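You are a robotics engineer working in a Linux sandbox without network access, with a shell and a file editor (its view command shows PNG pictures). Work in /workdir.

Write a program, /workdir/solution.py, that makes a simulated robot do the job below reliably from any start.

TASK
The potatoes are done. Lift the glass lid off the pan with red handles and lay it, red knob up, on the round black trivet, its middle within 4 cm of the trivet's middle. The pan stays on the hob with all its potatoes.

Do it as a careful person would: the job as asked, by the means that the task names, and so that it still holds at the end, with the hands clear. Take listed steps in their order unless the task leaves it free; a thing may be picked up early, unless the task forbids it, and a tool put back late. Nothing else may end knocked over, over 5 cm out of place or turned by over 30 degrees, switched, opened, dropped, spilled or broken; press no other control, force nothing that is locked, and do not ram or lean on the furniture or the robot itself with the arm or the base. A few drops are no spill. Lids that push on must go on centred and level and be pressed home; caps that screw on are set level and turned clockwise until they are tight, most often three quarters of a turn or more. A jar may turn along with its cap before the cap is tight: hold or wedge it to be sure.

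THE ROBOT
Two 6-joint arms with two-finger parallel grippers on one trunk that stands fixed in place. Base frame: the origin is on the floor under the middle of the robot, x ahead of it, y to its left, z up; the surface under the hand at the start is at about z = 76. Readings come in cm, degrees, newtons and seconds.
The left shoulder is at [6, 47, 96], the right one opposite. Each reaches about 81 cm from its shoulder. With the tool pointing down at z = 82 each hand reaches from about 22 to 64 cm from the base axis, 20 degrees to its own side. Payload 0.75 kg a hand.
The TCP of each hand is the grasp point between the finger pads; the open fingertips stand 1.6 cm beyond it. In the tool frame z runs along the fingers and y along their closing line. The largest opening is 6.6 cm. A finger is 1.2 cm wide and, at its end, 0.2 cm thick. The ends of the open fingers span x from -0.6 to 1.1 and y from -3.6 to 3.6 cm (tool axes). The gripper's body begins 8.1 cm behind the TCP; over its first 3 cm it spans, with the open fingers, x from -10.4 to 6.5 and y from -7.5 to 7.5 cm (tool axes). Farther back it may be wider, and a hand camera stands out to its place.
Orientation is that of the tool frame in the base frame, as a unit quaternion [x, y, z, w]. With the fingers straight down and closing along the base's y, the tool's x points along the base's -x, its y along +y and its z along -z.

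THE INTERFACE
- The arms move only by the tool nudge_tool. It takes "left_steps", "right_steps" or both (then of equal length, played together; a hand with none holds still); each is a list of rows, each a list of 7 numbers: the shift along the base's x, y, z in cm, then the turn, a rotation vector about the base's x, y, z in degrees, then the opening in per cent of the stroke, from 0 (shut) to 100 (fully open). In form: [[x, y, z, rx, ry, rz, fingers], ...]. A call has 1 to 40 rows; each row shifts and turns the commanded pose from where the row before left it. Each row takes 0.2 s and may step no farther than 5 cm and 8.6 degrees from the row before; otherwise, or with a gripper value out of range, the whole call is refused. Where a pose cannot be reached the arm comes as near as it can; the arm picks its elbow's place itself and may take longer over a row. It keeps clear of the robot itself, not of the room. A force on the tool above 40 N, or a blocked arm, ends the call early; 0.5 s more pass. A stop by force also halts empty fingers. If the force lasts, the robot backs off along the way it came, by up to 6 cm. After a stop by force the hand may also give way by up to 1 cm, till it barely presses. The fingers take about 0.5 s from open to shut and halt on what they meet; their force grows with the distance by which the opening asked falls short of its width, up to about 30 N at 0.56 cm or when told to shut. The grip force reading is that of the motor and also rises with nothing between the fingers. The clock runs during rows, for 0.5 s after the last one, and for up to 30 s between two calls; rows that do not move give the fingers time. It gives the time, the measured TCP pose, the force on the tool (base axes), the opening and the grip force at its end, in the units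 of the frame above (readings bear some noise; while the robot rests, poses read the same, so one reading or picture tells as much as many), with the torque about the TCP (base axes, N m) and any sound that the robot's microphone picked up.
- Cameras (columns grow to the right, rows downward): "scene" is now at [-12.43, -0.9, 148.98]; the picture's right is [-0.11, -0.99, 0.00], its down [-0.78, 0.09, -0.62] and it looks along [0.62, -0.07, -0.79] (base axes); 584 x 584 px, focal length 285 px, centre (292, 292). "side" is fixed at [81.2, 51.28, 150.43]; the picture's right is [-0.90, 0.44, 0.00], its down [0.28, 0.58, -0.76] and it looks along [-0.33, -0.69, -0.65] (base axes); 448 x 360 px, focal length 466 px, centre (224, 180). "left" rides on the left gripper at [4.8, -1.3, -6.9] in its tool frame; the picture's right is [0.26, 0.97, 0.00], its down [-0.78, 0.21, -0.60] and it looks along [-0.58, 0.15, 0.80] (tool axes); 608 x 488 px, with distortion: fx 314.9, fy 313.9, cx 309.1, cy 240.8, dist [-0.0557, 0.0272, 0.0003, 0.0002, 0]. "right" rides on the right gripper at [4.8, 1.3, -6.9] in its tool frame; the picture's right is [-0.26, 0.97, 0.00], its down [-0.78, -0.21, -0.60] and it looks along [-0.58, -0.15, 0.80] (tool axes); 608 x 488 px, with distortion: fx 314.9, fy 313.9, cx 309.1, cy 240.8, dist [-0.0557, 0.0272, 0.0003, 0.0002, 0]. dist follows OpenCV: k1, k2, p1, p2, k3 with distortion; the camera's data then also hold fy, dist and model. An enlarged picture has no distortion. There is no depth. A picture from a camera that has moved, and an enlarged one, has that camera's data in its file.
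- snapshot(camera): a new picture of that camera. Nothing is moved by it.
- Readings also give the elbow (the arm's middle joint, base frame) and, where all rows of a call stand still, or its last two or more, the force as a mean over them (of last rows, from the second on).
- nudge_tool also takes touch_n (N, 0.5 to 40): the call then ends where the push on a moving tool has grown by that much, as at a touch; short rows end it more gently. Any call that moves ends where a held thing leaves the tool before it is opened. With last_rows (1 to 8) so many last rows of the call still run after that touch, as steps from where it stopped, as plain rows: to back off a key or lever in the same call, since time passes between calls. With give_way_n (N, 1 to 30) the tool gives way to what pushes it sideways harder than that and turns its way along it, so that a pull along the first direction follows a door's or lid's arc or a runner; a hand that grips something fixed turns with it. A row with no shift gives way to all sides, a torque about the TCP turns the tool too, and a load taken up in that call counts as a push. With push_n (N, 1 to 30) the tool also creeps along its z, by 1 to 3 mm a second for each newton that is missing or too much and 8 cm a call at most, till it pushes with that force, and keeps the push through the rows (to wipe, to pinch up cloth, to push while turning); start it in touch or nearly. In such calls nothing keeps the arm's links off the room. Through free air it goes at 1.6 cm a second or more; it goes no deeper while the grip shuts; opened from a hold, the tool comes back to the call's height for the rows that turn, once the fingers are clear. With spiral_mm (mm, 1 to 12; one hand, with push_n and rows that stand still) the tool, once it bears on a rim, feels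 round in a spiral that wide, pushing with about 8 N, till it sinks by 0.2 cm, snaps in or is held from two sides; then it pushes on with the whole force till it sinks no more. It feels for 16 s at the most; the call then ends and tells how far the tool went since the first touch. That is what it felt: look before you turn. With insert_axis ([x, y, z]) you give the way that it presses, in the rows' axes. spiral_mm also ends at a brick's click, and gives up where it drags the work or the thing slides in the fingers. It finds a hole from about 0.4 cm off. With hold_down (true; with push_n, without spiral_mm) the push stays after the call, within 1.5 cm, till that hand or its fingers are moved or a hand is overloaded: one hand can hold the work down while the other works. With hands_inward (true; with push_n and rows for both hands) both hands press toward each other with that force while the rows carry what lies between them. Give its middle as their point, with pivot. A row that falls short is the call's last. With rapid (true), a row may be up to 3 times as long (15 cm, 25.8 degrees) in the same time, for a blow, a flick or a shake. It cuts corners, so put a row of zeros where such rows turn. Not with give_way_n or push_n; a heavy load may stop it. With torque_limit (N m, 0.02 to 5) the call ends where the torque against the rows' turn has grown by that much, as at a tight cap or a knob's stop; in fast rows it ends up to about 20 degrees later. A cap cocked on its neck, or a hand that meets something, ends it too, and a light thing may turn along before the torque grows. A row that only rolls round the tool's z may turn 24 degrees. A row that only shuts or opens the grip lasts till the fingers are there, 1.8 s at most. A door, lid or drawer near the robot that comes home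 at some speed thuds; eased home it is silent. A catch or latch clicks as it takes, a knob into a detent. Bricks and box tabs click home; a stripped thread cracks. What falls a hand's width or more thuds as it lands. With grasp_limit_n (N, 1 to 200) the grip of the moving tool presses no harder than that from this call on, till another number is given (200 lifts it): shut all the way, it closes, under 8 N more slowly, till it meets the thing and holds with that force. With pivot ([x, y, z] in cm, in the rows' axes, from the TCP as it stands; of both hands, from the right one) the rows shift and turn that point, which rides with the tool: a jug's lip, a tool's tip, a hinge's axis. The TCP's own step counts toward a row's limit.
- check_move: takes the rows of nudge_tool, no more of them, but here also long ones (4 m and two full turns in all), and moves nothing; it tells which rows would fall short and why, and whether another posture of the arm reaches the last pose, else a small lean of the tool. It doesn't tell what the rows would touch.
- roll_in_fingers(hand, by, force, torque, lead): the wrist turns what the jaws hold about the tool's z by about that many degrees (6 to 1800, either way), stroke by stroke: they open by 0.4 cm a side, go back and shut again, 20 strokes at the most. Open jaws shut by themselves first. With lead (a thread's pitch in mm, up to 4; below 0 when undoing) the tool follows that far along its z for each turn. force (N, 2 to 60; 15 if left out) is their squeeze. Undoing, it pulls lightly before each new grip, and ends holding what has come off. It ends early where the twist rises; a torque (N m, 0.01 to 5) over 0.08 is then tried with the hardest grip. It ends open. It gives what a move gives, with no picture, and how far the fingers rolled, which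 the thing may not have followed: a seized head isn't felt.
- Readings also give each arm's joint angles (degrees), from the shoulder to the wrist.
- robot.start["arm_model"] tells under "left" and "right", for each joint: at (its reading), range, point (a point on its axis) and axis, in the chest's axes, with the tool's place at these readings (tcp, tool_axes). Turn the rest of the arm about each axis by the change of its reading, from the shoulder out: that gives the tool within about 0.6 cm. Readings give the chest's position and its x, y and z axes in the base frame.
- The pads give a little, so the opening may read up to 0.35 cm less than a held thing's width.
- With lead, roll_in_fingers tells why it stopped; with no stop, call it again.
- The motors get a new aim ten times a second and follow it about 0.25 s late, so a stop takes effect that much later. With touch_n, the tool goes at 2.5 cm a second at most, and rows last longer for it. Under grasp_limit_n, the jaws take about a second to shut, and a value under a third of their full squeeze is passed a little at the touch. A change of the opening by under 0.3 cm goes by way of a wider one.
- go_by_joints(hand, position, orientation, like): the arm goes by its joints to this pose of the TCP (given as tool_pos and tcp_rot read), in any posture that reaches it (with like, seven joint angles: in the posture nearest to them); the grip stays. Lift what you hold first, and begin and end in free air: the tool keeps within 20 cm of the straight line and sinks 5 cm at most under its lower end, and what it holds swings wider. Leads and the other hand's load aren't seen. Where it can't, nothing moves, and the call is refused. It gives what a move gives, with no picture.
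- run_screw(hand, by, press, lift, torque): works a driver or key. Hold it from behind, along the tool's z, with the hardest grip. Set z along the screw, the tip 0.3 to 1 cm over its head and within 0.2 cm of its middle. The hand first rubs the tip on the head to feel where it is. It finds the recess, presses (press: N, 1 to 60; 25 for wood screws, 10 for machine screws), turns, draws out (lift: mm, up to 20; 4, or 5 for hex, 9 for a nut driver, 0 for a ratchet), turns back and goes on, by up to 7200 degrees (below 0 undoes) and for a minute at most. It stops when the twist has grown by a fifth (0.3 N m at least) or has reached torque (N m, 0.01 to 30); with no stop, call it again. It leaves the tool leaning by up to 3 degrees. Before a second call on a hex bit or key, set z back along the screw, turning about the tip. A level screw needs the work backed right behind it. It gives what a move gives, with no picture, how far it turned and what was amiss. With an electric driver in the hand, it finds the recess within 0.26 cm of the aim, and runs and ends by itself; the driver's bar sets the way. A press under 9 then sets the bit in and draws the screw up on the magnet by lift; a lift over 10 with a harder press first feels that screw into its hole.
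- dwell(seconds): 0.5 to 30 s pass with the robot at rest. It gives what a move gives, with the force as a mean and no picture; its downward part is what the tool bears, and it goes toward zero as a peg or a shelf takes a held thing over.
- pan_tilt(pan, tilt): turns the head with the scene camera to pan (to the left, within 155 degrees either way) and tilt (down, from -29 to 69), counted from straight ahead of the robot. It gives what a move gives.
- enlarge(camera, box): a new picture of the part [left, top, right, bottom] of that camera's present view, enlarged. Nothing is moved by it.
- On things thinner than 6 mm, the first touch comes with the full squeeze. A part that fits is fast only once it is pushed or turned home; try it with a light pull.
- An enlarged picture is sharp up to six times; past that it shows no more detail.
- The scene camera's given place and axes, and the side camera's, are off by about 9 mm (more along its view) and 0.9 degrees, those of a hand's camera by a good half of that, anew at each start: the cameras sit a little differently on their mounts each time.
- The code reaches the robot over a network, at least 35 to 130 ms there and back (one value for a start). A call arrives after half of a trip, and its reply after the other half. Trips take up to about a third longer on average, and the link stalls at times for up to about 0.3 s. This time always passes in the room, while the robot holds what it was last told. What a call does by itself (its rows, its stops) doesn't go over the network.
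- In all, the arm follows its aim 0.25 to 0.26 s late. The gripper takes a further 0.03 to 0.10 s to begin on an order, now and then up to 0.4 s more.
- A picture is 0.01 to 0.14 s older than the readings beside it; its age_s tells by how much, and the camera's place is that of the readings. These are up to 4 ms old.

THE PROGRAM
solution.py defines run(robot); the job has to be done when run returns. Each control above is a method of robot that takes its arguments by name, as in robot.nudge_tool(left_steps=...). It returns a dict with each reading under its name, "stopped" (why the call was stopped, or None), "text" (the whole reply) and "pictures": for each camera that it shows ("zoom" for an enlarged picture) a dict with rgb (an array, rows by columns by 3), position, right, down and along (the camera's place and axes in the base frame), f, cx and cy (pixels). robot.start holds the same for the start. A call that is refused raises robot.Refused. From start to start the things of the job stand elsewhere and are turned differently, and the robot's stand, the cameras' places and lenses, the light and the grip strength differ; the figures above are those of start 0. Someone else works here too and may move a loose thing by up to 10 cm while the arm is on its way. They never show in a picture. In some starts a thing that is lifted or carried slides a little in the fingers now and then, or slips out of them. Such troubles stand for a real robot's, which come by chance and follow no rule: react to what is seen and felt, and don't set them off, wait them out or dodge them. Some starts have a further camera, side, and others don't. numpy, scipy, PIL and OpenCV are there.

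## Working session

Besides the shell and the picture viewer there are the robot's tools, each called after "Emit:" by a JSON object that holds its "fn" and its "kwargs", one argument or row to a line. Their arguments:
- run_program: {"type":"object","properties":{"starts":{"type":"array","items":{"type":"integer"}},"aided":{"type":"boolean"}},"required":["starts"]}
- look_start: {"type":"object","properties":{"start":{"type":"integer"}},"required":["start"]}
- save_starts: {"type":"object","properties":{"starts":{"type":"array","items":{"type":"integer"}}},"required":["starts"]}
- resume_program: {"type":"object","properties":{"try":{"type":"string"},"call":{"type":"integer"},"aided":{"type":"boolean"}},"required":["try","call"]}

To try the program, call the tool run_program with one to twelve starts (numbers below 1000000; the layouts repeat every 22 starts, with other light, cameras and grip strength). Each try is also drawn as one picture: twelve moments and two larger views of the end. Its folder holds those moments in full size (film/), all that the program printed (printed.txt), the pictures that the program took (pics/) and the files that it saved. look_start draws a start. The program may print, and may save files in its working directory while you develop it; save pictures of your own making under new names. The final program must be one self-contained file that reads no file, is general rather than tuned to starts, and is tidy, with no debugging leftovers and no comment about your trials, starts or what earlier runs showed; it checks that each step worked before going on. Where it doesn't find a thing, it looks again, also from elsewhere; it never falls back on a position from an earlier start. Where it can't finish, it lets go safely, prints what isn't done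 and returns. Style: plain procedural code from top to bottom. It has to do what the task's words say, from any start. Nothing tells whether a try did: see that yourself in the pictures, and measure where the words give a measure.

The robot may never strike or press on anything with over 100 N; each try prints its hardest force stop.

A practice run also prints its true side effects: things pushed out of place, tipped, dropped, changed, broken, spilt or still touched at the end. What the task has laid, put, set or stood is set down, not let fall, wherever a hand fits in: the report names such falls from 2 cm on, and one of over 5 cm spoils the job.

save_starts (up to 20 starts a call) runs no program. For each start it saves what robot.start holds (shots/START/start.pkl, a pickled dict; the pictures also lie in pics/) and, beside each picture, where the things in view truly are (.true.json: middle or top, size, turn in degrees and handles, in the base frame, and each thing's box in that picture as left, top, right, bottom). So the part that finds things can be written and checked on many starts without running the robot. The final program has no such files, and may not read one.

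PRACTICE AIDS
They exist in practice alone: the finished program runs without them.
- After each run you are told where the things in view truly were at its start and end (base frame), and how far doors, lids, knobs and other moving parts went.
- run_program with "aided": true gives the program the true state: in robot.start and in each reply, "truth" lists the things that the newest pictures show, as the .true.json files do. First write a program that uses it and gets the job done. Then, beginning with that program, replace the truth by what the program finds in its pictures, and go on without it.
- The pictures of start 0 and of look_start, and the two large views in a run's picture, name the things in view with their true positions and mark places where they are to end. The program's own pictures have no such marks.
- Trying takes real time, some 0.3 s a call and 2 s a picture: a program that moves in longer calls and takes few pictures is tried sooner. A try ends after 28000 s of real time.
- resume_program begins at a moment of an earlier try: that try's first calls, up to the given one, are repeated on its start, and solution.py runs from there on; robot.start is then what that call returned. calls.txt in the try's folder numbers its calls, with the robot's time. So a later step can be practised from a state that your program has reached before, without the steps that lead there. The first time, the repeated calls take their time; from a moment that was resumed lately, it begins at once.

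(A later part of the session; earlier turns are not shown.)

View /workdir/m0.png

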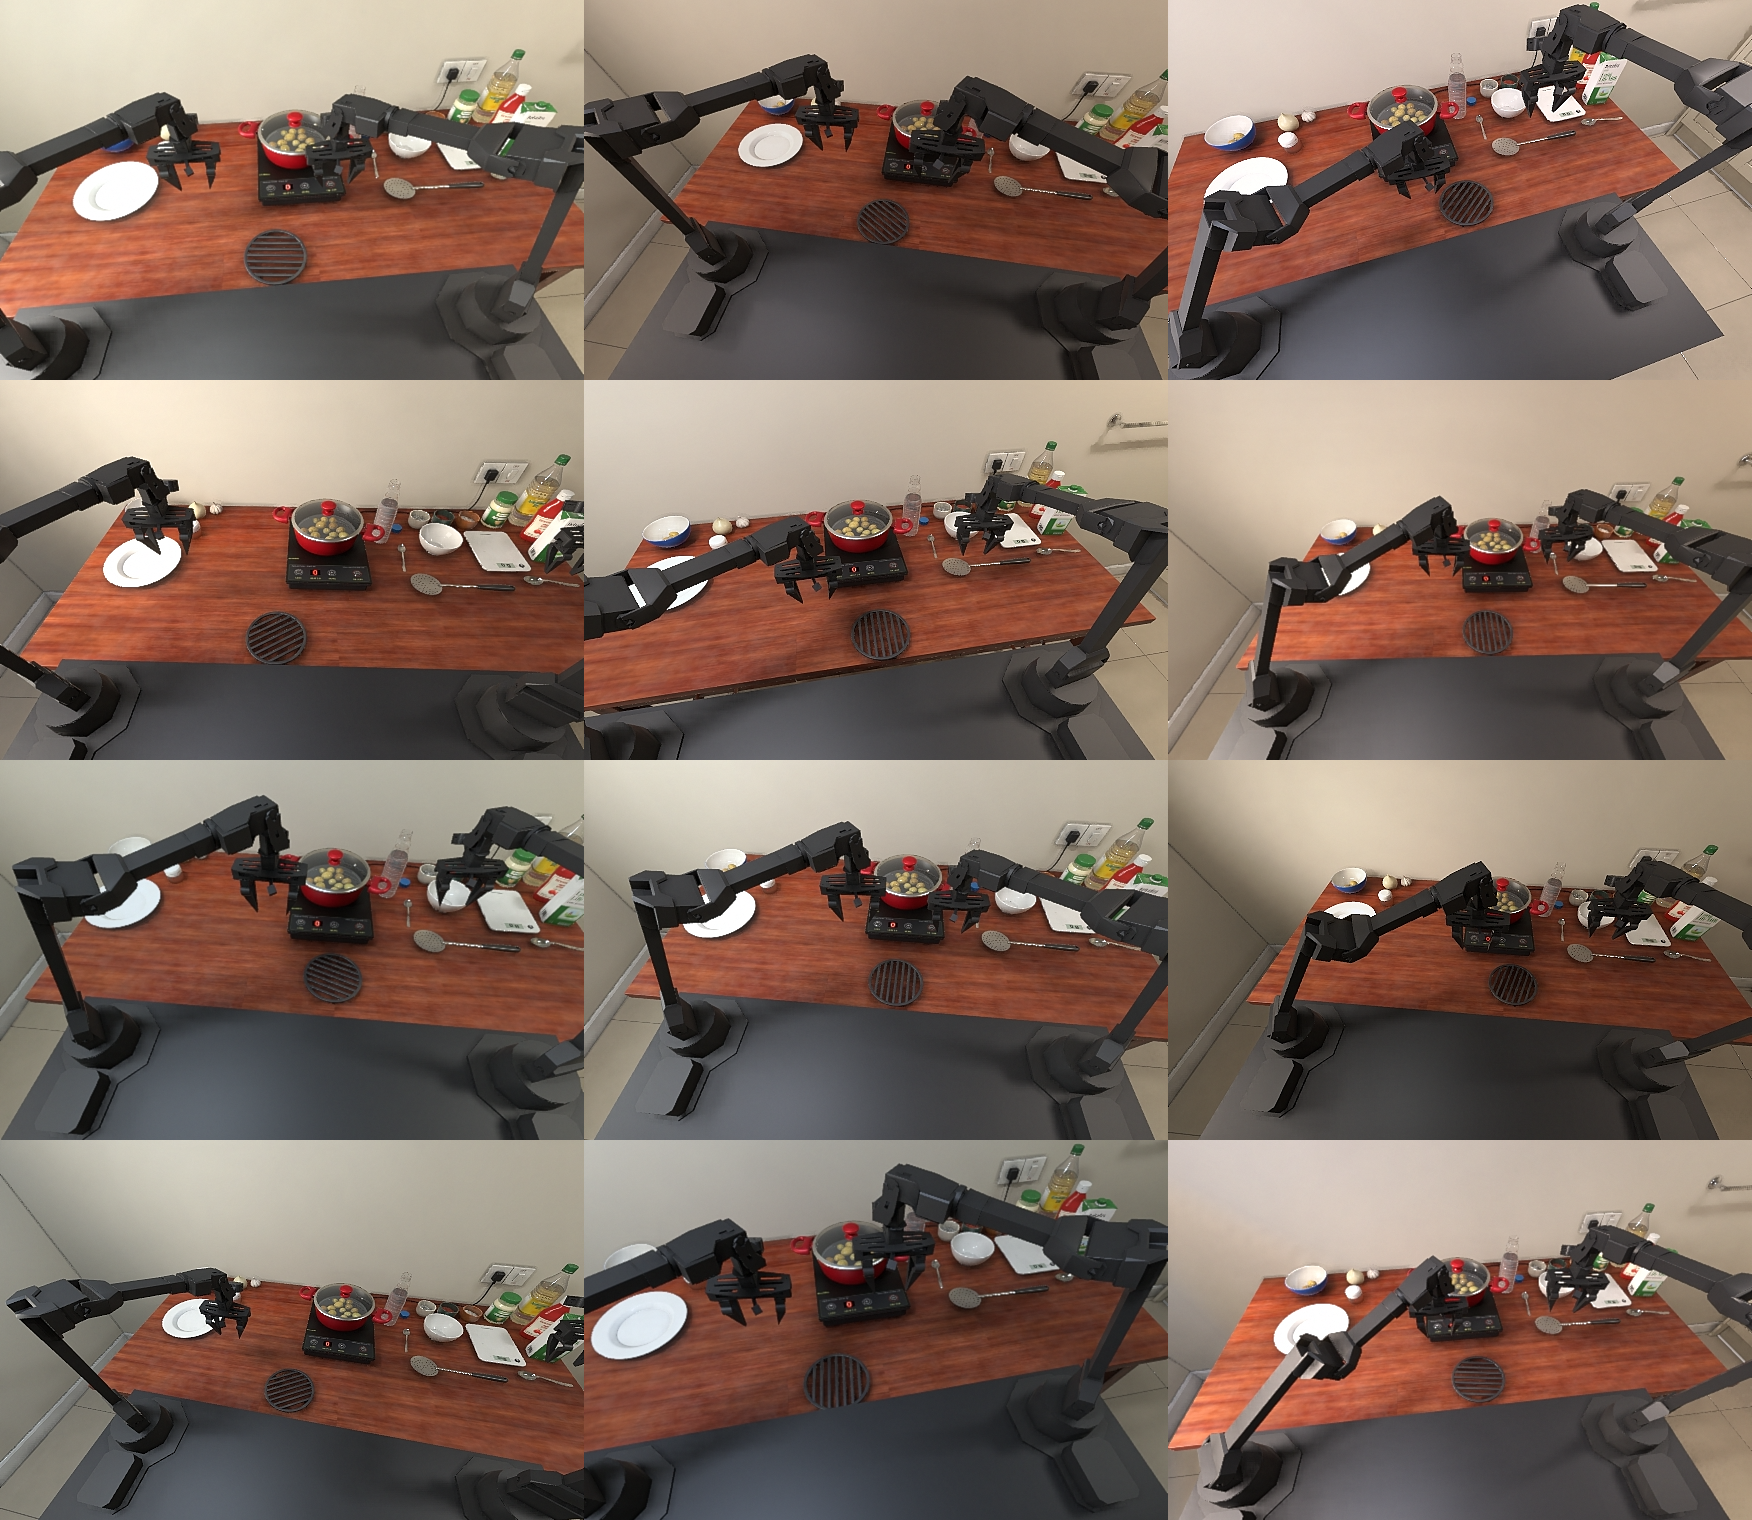

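View /workdir/m12.png

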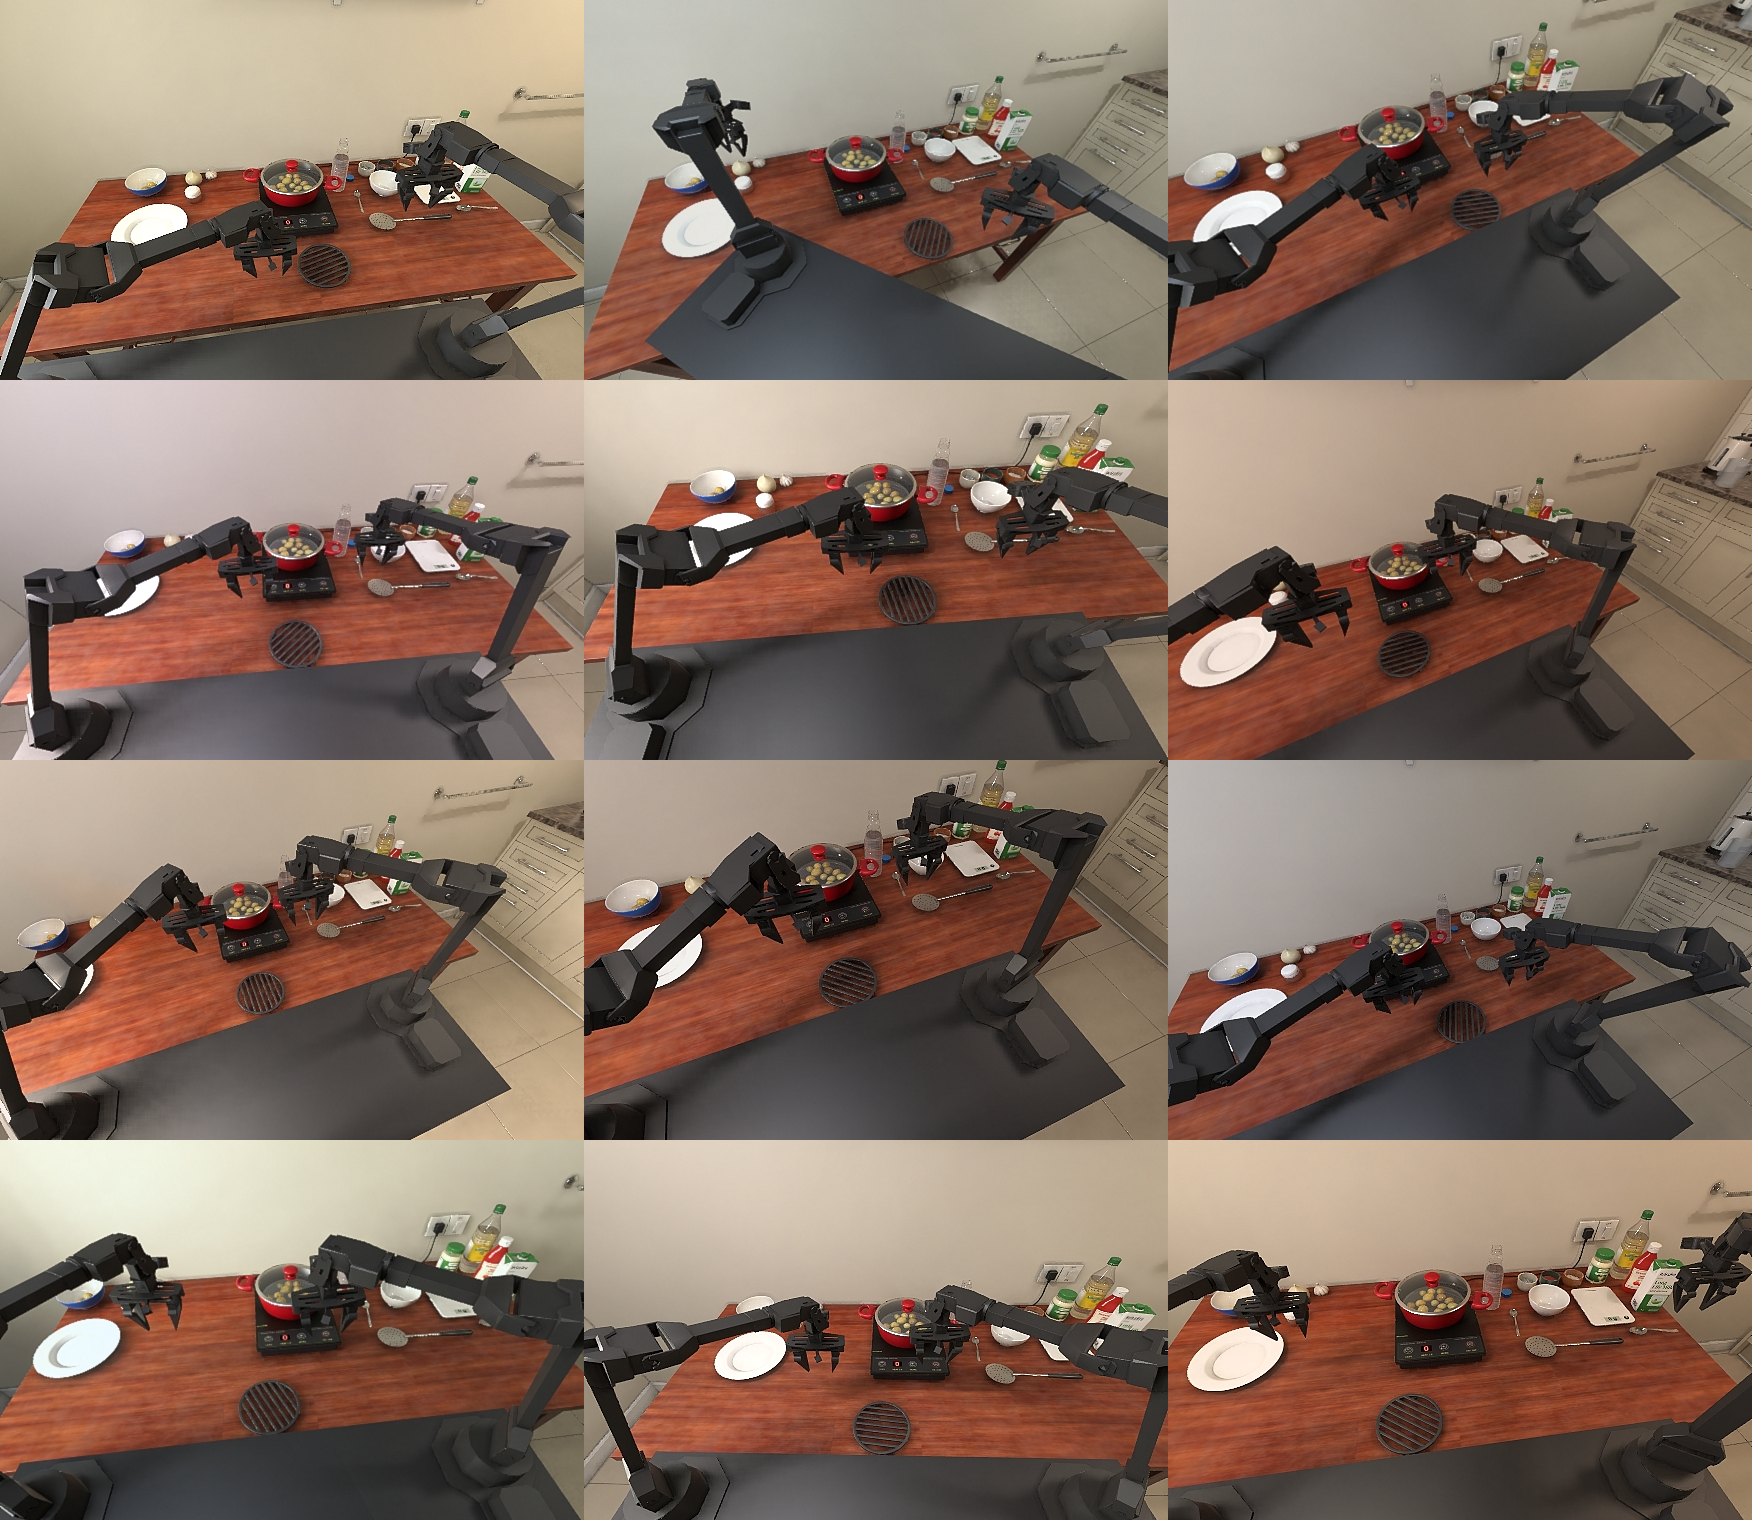

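```bash
cd /workdir; cat > solution.py <<'E'
import numpy as np
from scipy.spatial.transform import Rotation as Rot
def rows_to(p0,R0,p1,R1,g,step=3.0,ang=6.0):
    rv=(R1*R0.inv()).as_rotvec(degrees=True); d=np.array(p1)-np.array(p0)
    n=int(max(1,np.ceil(np.linalg.norm(d)/step),np.ceil(np.linalg.norm(rv)/ang)))
    return [[*map(float,d/n),*map(float,rv/n),g]]*n
def tool(yaw,pitch):
    return Rot.from_euler('z',yaw,degrees=True)*Rot.from_euler('y',180-(90-pitch),degrees=True)
def run(robot):
    s=robot.start
    r=robot.nudge_tool(left_steps=[[0,4,1,0,0,0,100]]*6,right_steps=[[0,-1,1,0,0,0,100]]*6)
    print(r['text']); print(r.keys(), r['pictures'].keys())
    r=robot.enlarge(camera='side',box=[90,165,170,245])
    print(r['text']); print({k:v for k,v in r['pictures']['zoom'].items() if k!='rgb'}, r['pictures']['zoom']['rgb'].shape)
    r=robot.enlarge(camera='scene',box=[245,165,345,265])
    r=robot.enlarge(camera='scene',box=[225,285,325,385])
    r=robot.dwell(seconds=0.5)
    print(r['text'])
    p=np.array(r['right_tool_pos']);R=Rot.from_quat(r['right_tcp_rot'])
    K=np.array([69.7,-9.7,95.0]); yaw=np.degrees(np.arctan2(37.3,63.7))
    R1=tool(yaw,25); u=np.array([np.cos(np.radians(yaw)),np.sin(np.radians(yaw)),0])
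    p1=K-u*15+[0,0,5]
    rows=rows_to(p,R,p1,R1,100)
    c=robot.check_move(right_steps=rows); print(c)
    r=robot.nudge_tool(right_steps=rows); print(r['text'])
    robot.snapshot(camera='right')
    robot.enlarge(camera='side',box=[60,60,300,260])
    p2=K-u*6+[0,0,2]
    r=robot.nudge_tool(right_steps=rows_to(p1,R1,p2,R1,100,1.5)); print(p2,r['text'])
    robot.snapshot(camera='right')
    robot.enlarge(camera='side',box=[90,100,250,260])
    robot.enlarge(camera='scene',box=[260,150,380,270])
    c=robot.check_move(right_steps=[[*map(float,u*15),0,0,0,100]]); print(c)
E
```

```text
(no output)
```

Emit:
{"fn": "run_program", "kwargs": {
  "starts": [0],
  "aided": true
}}

```text
start 0: the program ran to its end; ended at 10 s after 14 calls; force stops 0; side effects: none; picture: runs/003_start0/film.png
truly, at the start (base frame, cm): glass pan lid middle [69.7, -9.7, 93.0], turned -90.0 degrees; trivet middle [29.5, -0.1, 76.9], turned -97.0 degrees; hob power key middle [51.3, -19.3, 82.2], slid to -0.0 (shut 0.0, open 0.2); more heat key middle [51.4, -11.0, 82.2], slid to -0.0 (shut 0.0, open 0.2); less heat key middle [51.5, 0.0, 82.2], slid to -0.0 (shut 0.0, open 0.2); induction hob middle [65.0, -9.9, 79.1], turned -90.0 degrees; two-handled pan middle [69.7, -9.7, 86.2], turned -107.0 degrees; teaspoon middle [65.5, -39.0, 76.7], turned -6.0 degrees; clear water bottle middle [77.2, -32.2, 88.1], turned -90.0 degrees
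truly, at the end (base frame, cm): glass pan lid middle [69.7, -9.7, 93.0], turned -90.0 degrees; trivet middle [29.5, -0.1, 76.9], turned -97.0 degrees; two-handled pan middle [69.7, -9.7, 86.2], turned -107.0 degrees; induction hob middle [65.0, -9.9, 79.1], turned -90.0 degrees; more heat key middle [51.4, -11.0, 82.2], slid to -0.0 (shut 0.0, open 0.2); hob power key middle [51.3, -19.3, 82.2], slid to -0.0 (shut 0.0, open 0.2); less heat key middle [51.5, 0.0, 82.2], slid to -0.0 (shut 0.0, open 0.2); clear water bottle middle [77.2, -32.2, 88.1], turned -90.0 degrees; teaspoon middle [65.5, -39.0, 76.7], turned -6.0 degrees; serving plate middle [60.0, 52.3, 77.2], turned -90.0 degrees; blue bottle cap middle [82.5, -40.0, 76.8], turned -90.0 degrees; sauce bowl middle [71.0, -52.5, 79.4], turned -90.0 degrees
truly, parts that move: hob power key slides from 0 (shut) to 2 (open) mm: -0 at the start, -0 to -0 on the way, -0 at the end; more heat key slides from 0 (shut) to 2 (open) mm: -0 at the start, -0 to -0 on the way, -0 at the end; less heat key slides from 0 (shut) to 2 (open) mm: -0 at the start, -0 to -0 on the way, -0 at the end
t_elbow: [24.52, -36.29, 118.03]
right joints allow a turn about the tool's z of: [80.0, -330.0]
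chest position: [-0.0, 0.01, 95.99]
chest axes: [[1.0, 0.0, 0.0], [0.0, 1.0, 0.0], [0.0, 0.0, 1.0]]
head pan, tilt: [-6.2, 51.8]
{'stopped': None, 'text': 'right hand would fall short: row 1 (row 1: joint 4, 6 at its end (1 is at the shoulder); short by 4.8 cm and 0.0 degrees; no clear posture reaches the last pose from here)', 'right hand would fall short': 'row 1 (row 1: joint 4, 6 at its end (1 is at the shoulder); short by 4.8 cm and 0.0 degrees; no clear posture reaches the last pose from here)', 'truth': [{'name': 'glass pan lid', 'centre': [69.7, -9.7, 93.0], 'size': [25.1, 25.1, 7.2], 'yaw': -90.0, 'tilt': 0, 'foot_top_z': [89.5, 96.6], 'handles': [[69.7, -9.7, 95.7]]}, {'name': 'trivet', 'centre': [29.5, -0.1, 76.9], 'size': [18.0, 18.0, 1.8], 'yaw': -97.0, 'tilt': 0, 'foot_top_z': [76.0, 77.8]}, {'name': 'two-handled pan', 'centre': [69.7, -9.7, 86.2], 'size': [40.7, 24.7, 8.0], 'yaw': -107.0, 'tilt': 0, 'foot_top_z': [82.2, 90.2], 'handles': [[63.9, -28.0, 89.2], [75.5, 8.7, 89.2]]}, {'name': 'induction hob', 'centre': [65.0, -9.9, 79.1], 'size': [27.9, 35.6, 6.2], 'yaw': -90.0, 'tilt': 0, 'foot_top_z': [76.0, 82.2]}, {'name': 'more heat key', 'centre': [51.4, -11.0, 82.2], 'handles': [[51.4, -11.0, 82.3]], 'moves': 'slides', 'axis': [0.0, 0.0, -1.0], 'now': -0.0, 'shut_open': [0.0, 0.2]}, {'name': 'hob power key', 'centre': [51.3, -19.3, 82.2], 'handles': [[51.3, -19.3, 82.3]], 'moves': 'slides', 'axis': [0.0, 0.0, -1.0], 'now': -0.0, 'shut_open': [0.0, 0.2]}, {'name': 'less heat key', 'centre': [51.5, 0.0, 82.2], 'handles': [[51.5, 0.0, 82.3]], 'moves': 'slides', 'axis': [0.0, 0.0, -1.0], 'now': -0.0, 'shut_open': [0.0, 0.2]}, {'name': 'clear water bottle', 'centre': [77.2, -32.2, 88.1], 'size': [7.0, 7.0, 24.3], 'yaw': -90.0, 'tilt': 0, 'foot_top_z': [76.0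, 100.3]}, {'name': 'teaspoon', 'centre': [65.5, -39.0, 76.7], 'size': [14.0, 2.9, 1.4], 'yaw': -6.0, 'tilt': 0, 'foot_top_z': [76.0, 77.4], 'handles': [[63.6, -38.8, 76.7]]}, {'name': 'serving plate', 'centre': [60.0, 52.3, 77.2], 'size': [27.0, 26.6, 2.5], 'yaw': -90.0, 'tilt': 0, 'foot_top_z': [76.0, 78.5]}, {'name': 'blue bottle cap', 'centre': [82.5, -40.0, 76.8], 'size': [4.1, 4.1, 1.7], 'yaw': -90.0, 'tilt': 0, 'foot_top_z': [76.0, 77.7]}, {'name': 'sauce bowl', 'centre': [71.0, -52.5, 79.4], 'size': [15.0, 14.8, 6.8], 'yaw': -90.0, 'tilt': 0, 'foot_top_z': [76.0, 82.8]}], 'pictures': {}}
```

```bash
cd /workdir; ls runs/003_start0 runs/003_start0/*/; cut -c1-260 runs/003_start0/printed.txt | grep -v '^chest\|^left_\|^head'; cat runs/003_start0/calls.txt | cut -c1-200
```

```text
runs/003_start0:
calls.txt
film
film.png
pics
printed.txt
solution.py

runs/003_start0/film/:
00_0s.png
01_0s.png
02_0s.png
03_7s.png
04_7s.png
05_7s.png
06_7s.png
07_7s.png
08_7s.png
09_10s.png
10_10s.png
11_10s.png

runs/003_start0/pics/:
000_left.json
000_left.png
000_right.json
000_right.png
000_scene.json
000_scene.png
000_side.json
000_side.png
002_zoom.json
002_zoom.png
003_zoom.json
003_zoom.png
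004_zoom.json
004_zoom.png
009_right.json
009_right.png
010_zoom.json
010_zoom.png
012_right.json
012_right.png
013_zoom.json
013_zoom.png
014_zoom.json
014_zoom.png
clock: 1.8
right_tool_pos: [38.52, -22.51, 102.96]
right_tcp_rot: [0.0, 1.0, -0.007, -0.01]
right_wrist_force: [11.6, 9.3, 0.8]
right_ft_torque: [0.22, -0.25, -0.05]
right_grip_width: 6.61
right_finger_force: 0.1
right_joint angles: [37.0, 10.3, 0.0, 82.6, 0.0, 88.5, 36.9]
right_elbow: [15.01, -40.18, 124.17]
left joints allow a turn about the tool's z of: [180.0, -160.0]
right joints allow a turn about the tool's z of: [130.0, -210.0]
dict_keys(['stopped', 'text', 'clock', 'left_tool_pos', 'left_tcp_rot', 'left_wrist_force', 'left_ft_torque', 'left_grip_width', 'left_finger_force', 'left_joint angles', 'left_elbow', 'right_tool_pos', 'right_tcp_rot', 'right_wrist_force', 'right_ft_torque', 
4.50 times; it has an f, cx and cy of its own
{'position': array([ 81.2 ,  51.28, 150.43]), 'right': array([-0.8996,  0.4367,  0.    ]), 'down': array([ 0.2819,  0.5807, -0.7638]), 'along': array([-0.3335, -0.6871, -0.6455]), 'f': 2096.2, 'cx': 647.0, 'cy': 67.5, 'age_s': 0.035} (360, 448, 3)
clock: 3.2
right_tool_pos: [38.5, -22.55, 102.98]
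right_tcp_rot: [0.0, 1.0, -0.007, -0.01]
right_wrist_force: [10.7, 10.4, 0.1]
right_mean force: [11.49, 9.45, 0.19]
right_ft_torque: [0.21, -0.25, -0.03]
right_grip_width: 6.61
right_finger_force: 0.1
right_joint angles: [36.9, 10.3, 0.0, 82.6, 0.0, 88.5, 36.9]
right_elbow: [14.8, -40.19, 124.45]
{'stopped': None, 'text': 'every row is in reach', 'every row is in reach': '', 'truth': [{'name': 'glass pan lid', 'centre': [69.7, -9.7, 93.0], 'size': [25.1, 25.1, 7.2], 'yaw': -90.0, 'tilt': 0, 'foot_top_z': [89.5, 96.6], 'handles': [[69.7, -9.7, 95.7]]}, 
clock: 6.7
right_tool_pos: [56.38, -17.46, 101.29]
right_tcp_rot: [-0.226, 0.808, 0.151, 0.523]
right_wrist_force: [-2.2, 1.7, 5.1]
right_ft_torque: [-0.19, 0.3, -0.18]
right_grip_width: 6.61
right_finger_force: 0.0
right_joint angles: [29.8, 15.2, 0.0, 102.6, -24.7, -4.1, 24.3]
right_elbow: [17.49, -40.37, 123.46]
right joints allow a turn about the tool's z of: [160.0, -210.0]
[ 64.5223454  -12.73181345  97.        ] clock: 9.2
right_tool_pos: [63.9, -13.26, 97.52]
right_tcp_rot: [-0.22, 0.807, 0.151, 0.527]
right_wrist_force: [-9.4, -8.9, 8.2]
right_ft_torque: [0.21, -0.07, 0.22]
right_grip_width: 6.61
right_finger_force: 0.1
right_joint angles: [29.8, 33.1, 0.0, 81.2, -61.8, -1.5, 61.9]
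right_elbow: [24.52, -36.29, 118.03]
right joints allow a turn about the tool's z of: [80.0, -330.0]
{'stopped': None, 'text': 'right hand would fall short: row 1 (row 1: joint 4, 6 at its end (1 is at the shoulder); short by 4.8 cm and 0.0 degrees; no clear posture reaches the last pose from here)', 'right hand would fall short': 'row 1 (row 1: joint 4, 6 at
1 1.8 s nudge_tool
2 1.9 s enlarge
3 2.0 s enlarge
4 2.1 s enlarge
5 3.2 s dwell
6 3.3 s check_move
7 6.7 s nudge_tool
8 6.9 s snapshot
9 7.0 s enlarge
10 9.2 s nudge_tool
11 9.3 s snapshot
12 9.3 s enlarge
13 9.4 s enlarge
14 9.5 s check_move
```

View /workdir/runs/003_start0/film.png

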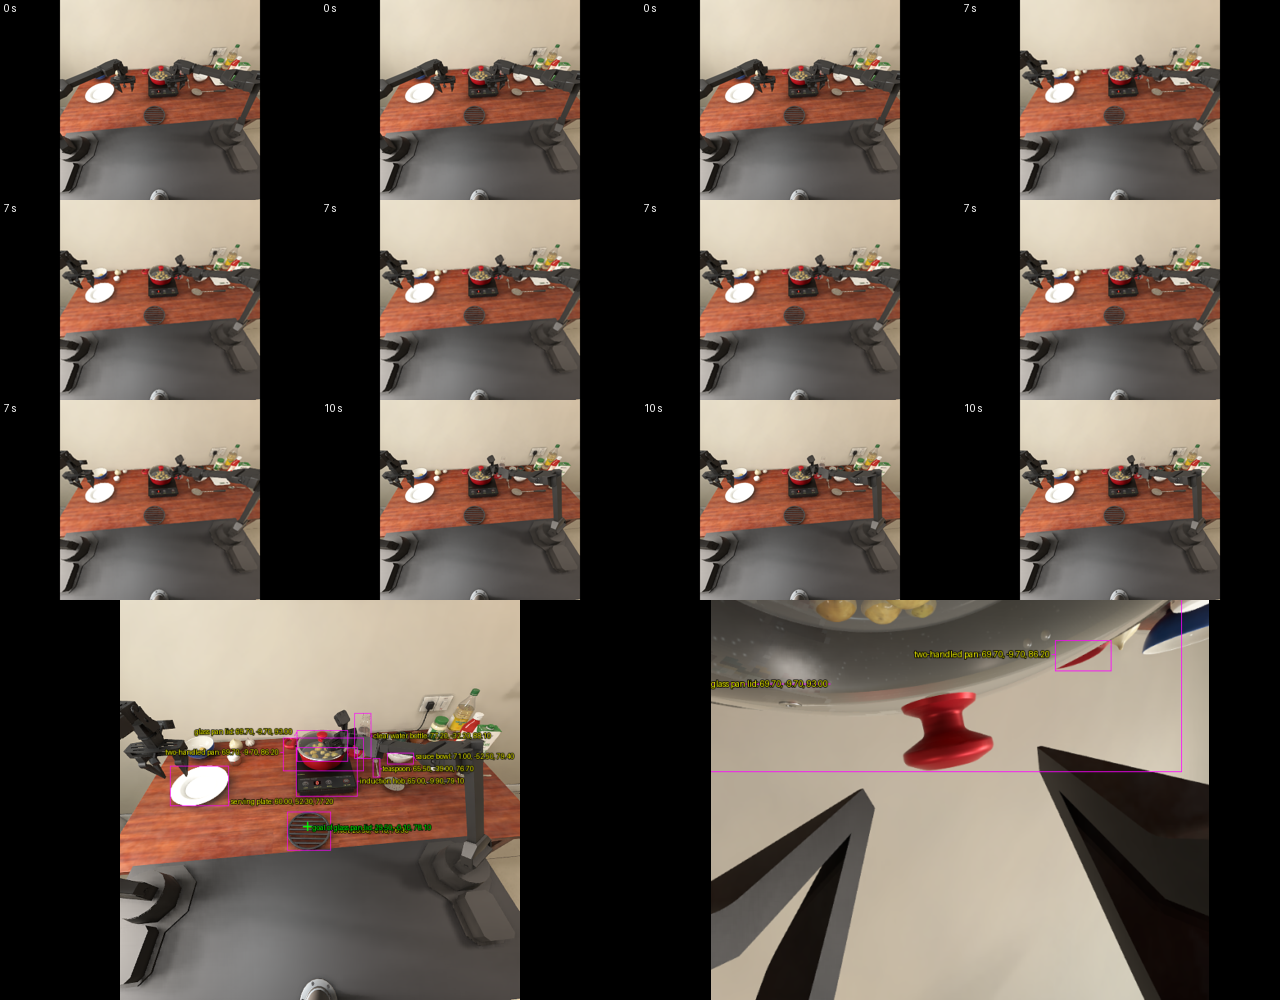

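```bash
cd /workdir; cat > mont.py <<'E'
import sys
from PIL import Image
out=sys.argv[1]; cols=int(sys.argv[2]); fs=sys.argv[3:]
ims=[Image.open(f).convert('RGB') for f in fs]
w=max(i.width for i in ims);h=max(i.height for i in ims)
M=Image.new('RGB',(w*cols,h*((len(ims)+cols-1)//cols)))
for k,i in enumerate(ims): M.paste(i,(k%cols*w,k//cols*h))
M.save(out)
E
P=runs/003_start0/pics; python3 mont.py m.png 3 $P/002_zoom.png $P/003_zoom.png $P/004_zoom.png $P/009_right.png $P/010_zoom.png $P/012_right.png $P/013_zoom.png $P/014_zoom.png; cat $P/009_right.json $P/012_right.json
```

```text
{"position": [48.68, -20.72, 99.76], "right": [-0.4163, 0.8769, 0.2404], "down": [-0.085, -0.3009, 0.9499], "along": [0.9052, 0.375, 0.1998], "f": 314.9, "cx": 309.1, "cy": 240.8, "fy": 313.9, "dist": [-0.0557, 0.0272, 0.0003, 0.0002, 0], "model": "radial", "age_s": 0.042}{"position": [56.22, -16.43, 95.94], "right": [-0.4103, 0.8792, 0.2424], "down": [-0.0932, -0.3049, 0.9478], "along": [0.9072, 0.3662, 0.207], "f": 314.9, "cx": 309.1, "cy": 240.8, "fy": 313.9, "dist": [-0.0557, 0.0272, 0.0003, 0.0002, 0], "model": "radial", "age_s": 0.052}
```

View /workdir/m.png

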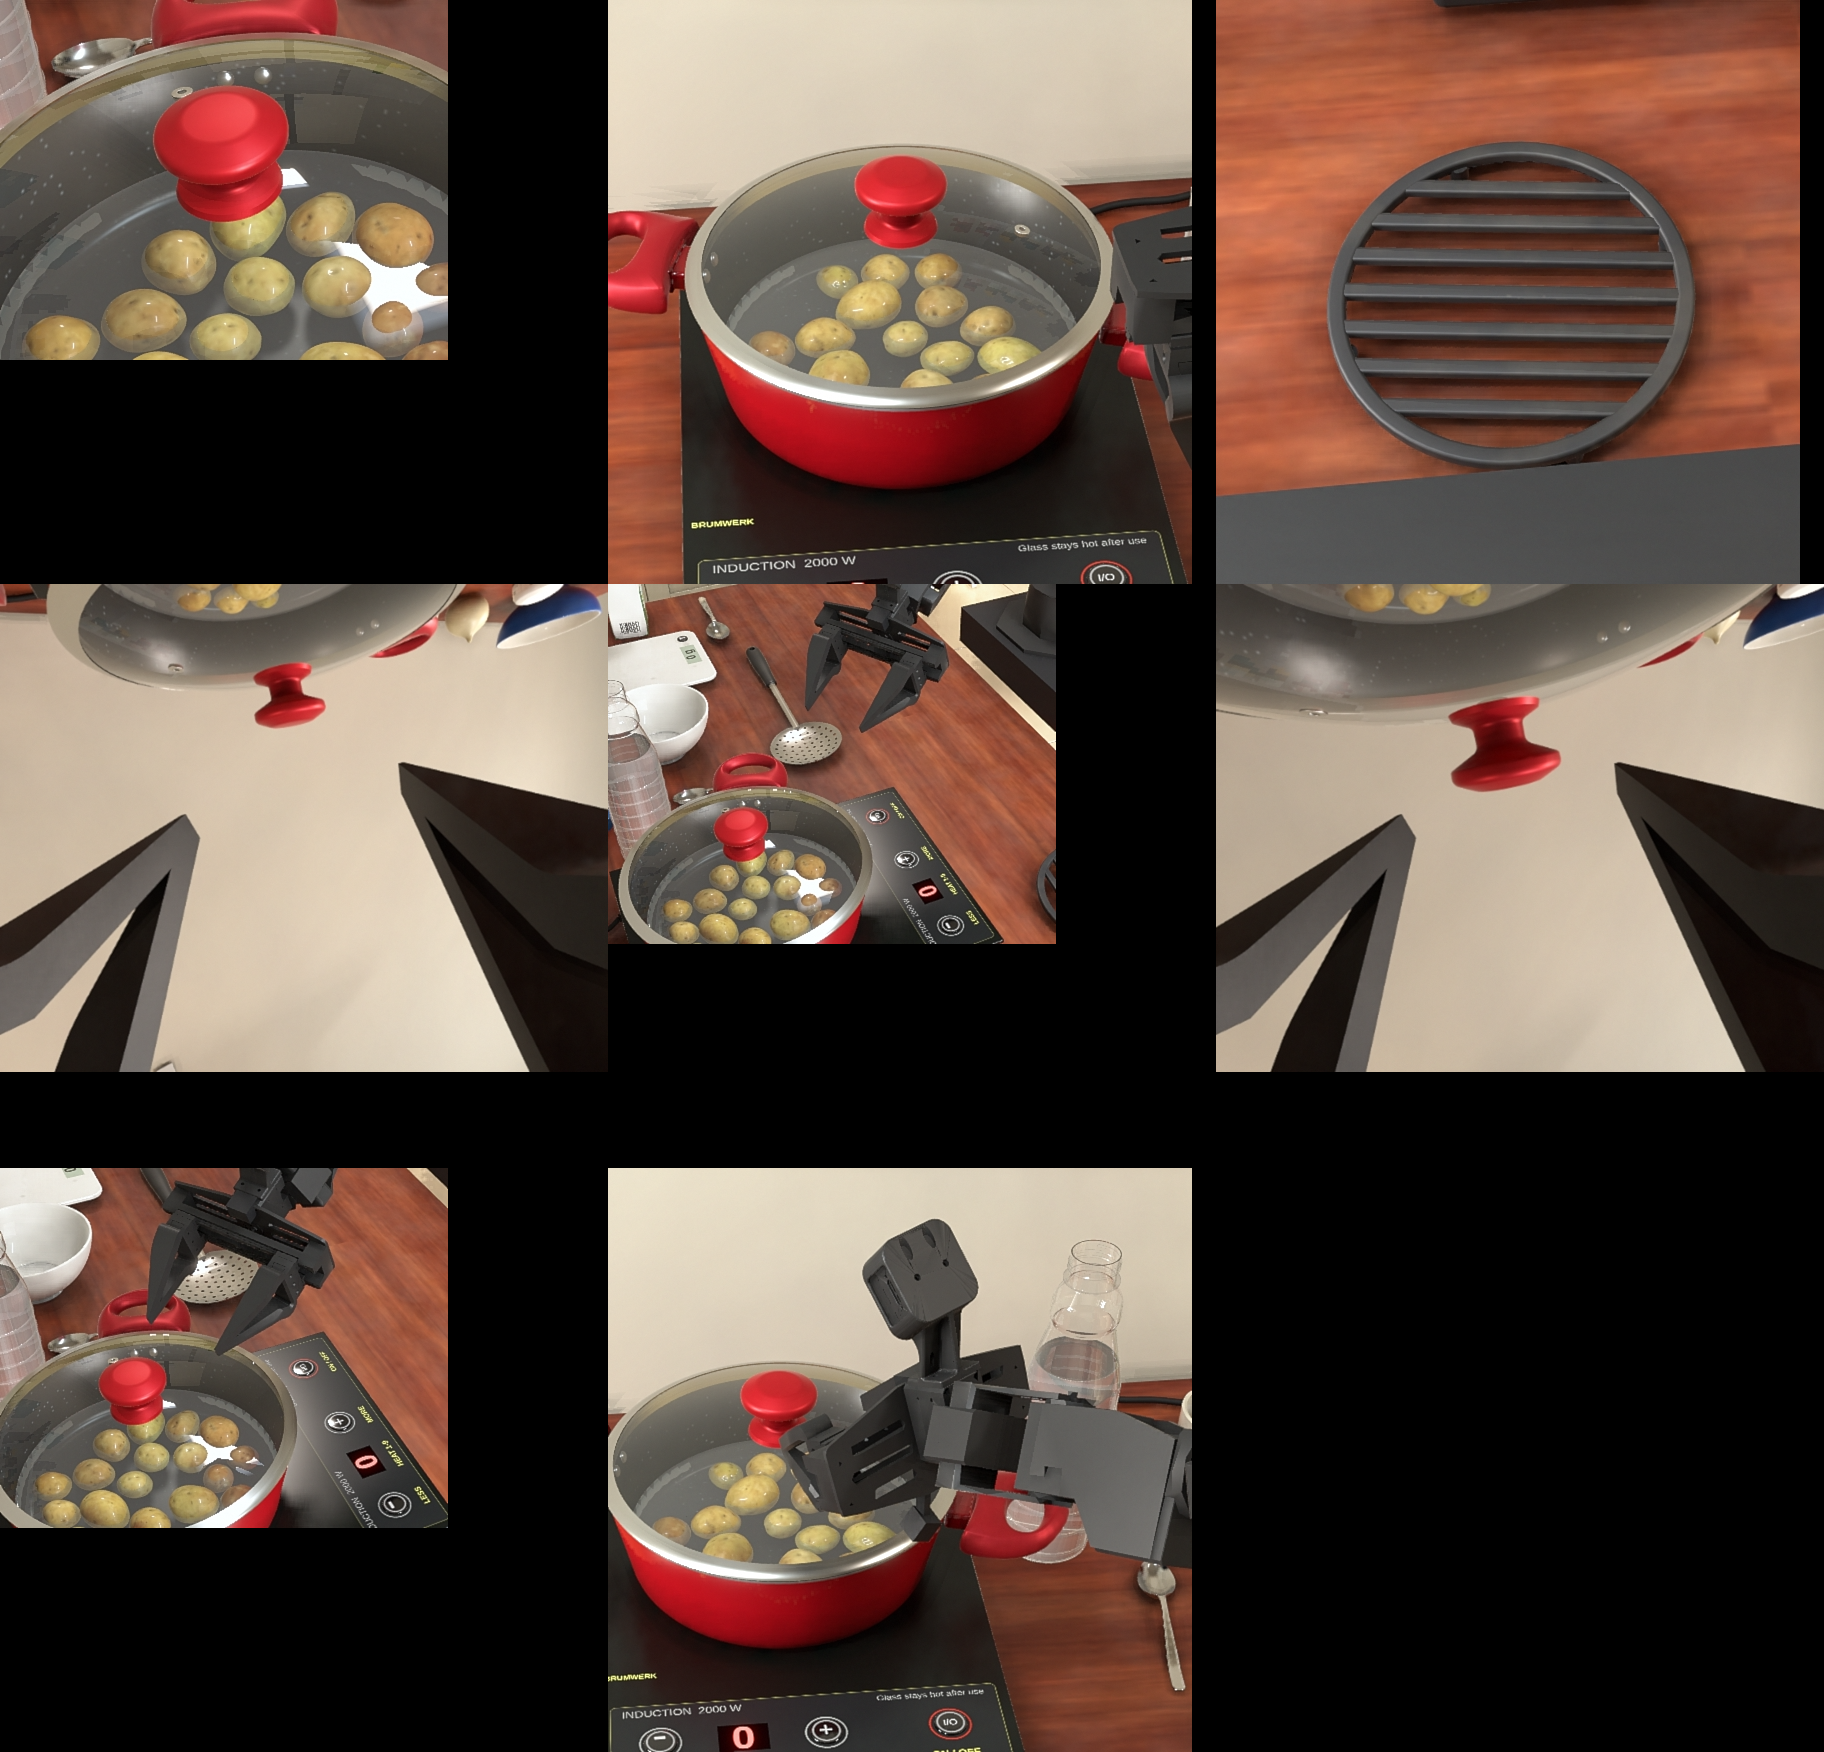

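```bash
cd /workdir; P=runs/003_start0/pics; python3 -c "
from PIL import Image
a=Image.open('$P/012_right.png').crop((200,80,380,230)).resize((900,750),Image.BICUBIC)
b=Image.open('shots/3/pics/000_side.png').resize((896,720),Image.BICUBIC)
c=Image.open('shots/0/pics/000_side.png').resize((896,720),Image.BICUBIC)
d=Image.open('shots/12/pics/000_side.png').resize((896,720),Image.BICUBIC)
M=Image.new('RGB',(1800,1470));M.paste(a,(0,0));M.paste(b,(900,0));M.paste(c,(0,750));M.paste(d,(900,750));M.save('m.png')
"; cat shots/3/pics/000_side.json shots/12/pics/000_side.json
```

```text
{"position": [33.13, -89.13, 150.76], "right": [0.9883, -0.1522, 0.0], "down": [-0.0792, -0.5143, -0.8539], "along": [0.13, 0.844, -0.5204], "f": 430.4, "cx": 224.0, "cy": 180.0, "age_s": 0.112}{"position": [86.66, -83.49, 185.62], "right": [0.8849, 0.4658, 0.0], "down": [0.3613, -0.6864, -0.6311], "along": [-0.294, 0.5585, -0.7757], "f": 494.5, "cx": 224.0, "cy": 180.0, "age_s": 0.085}
```

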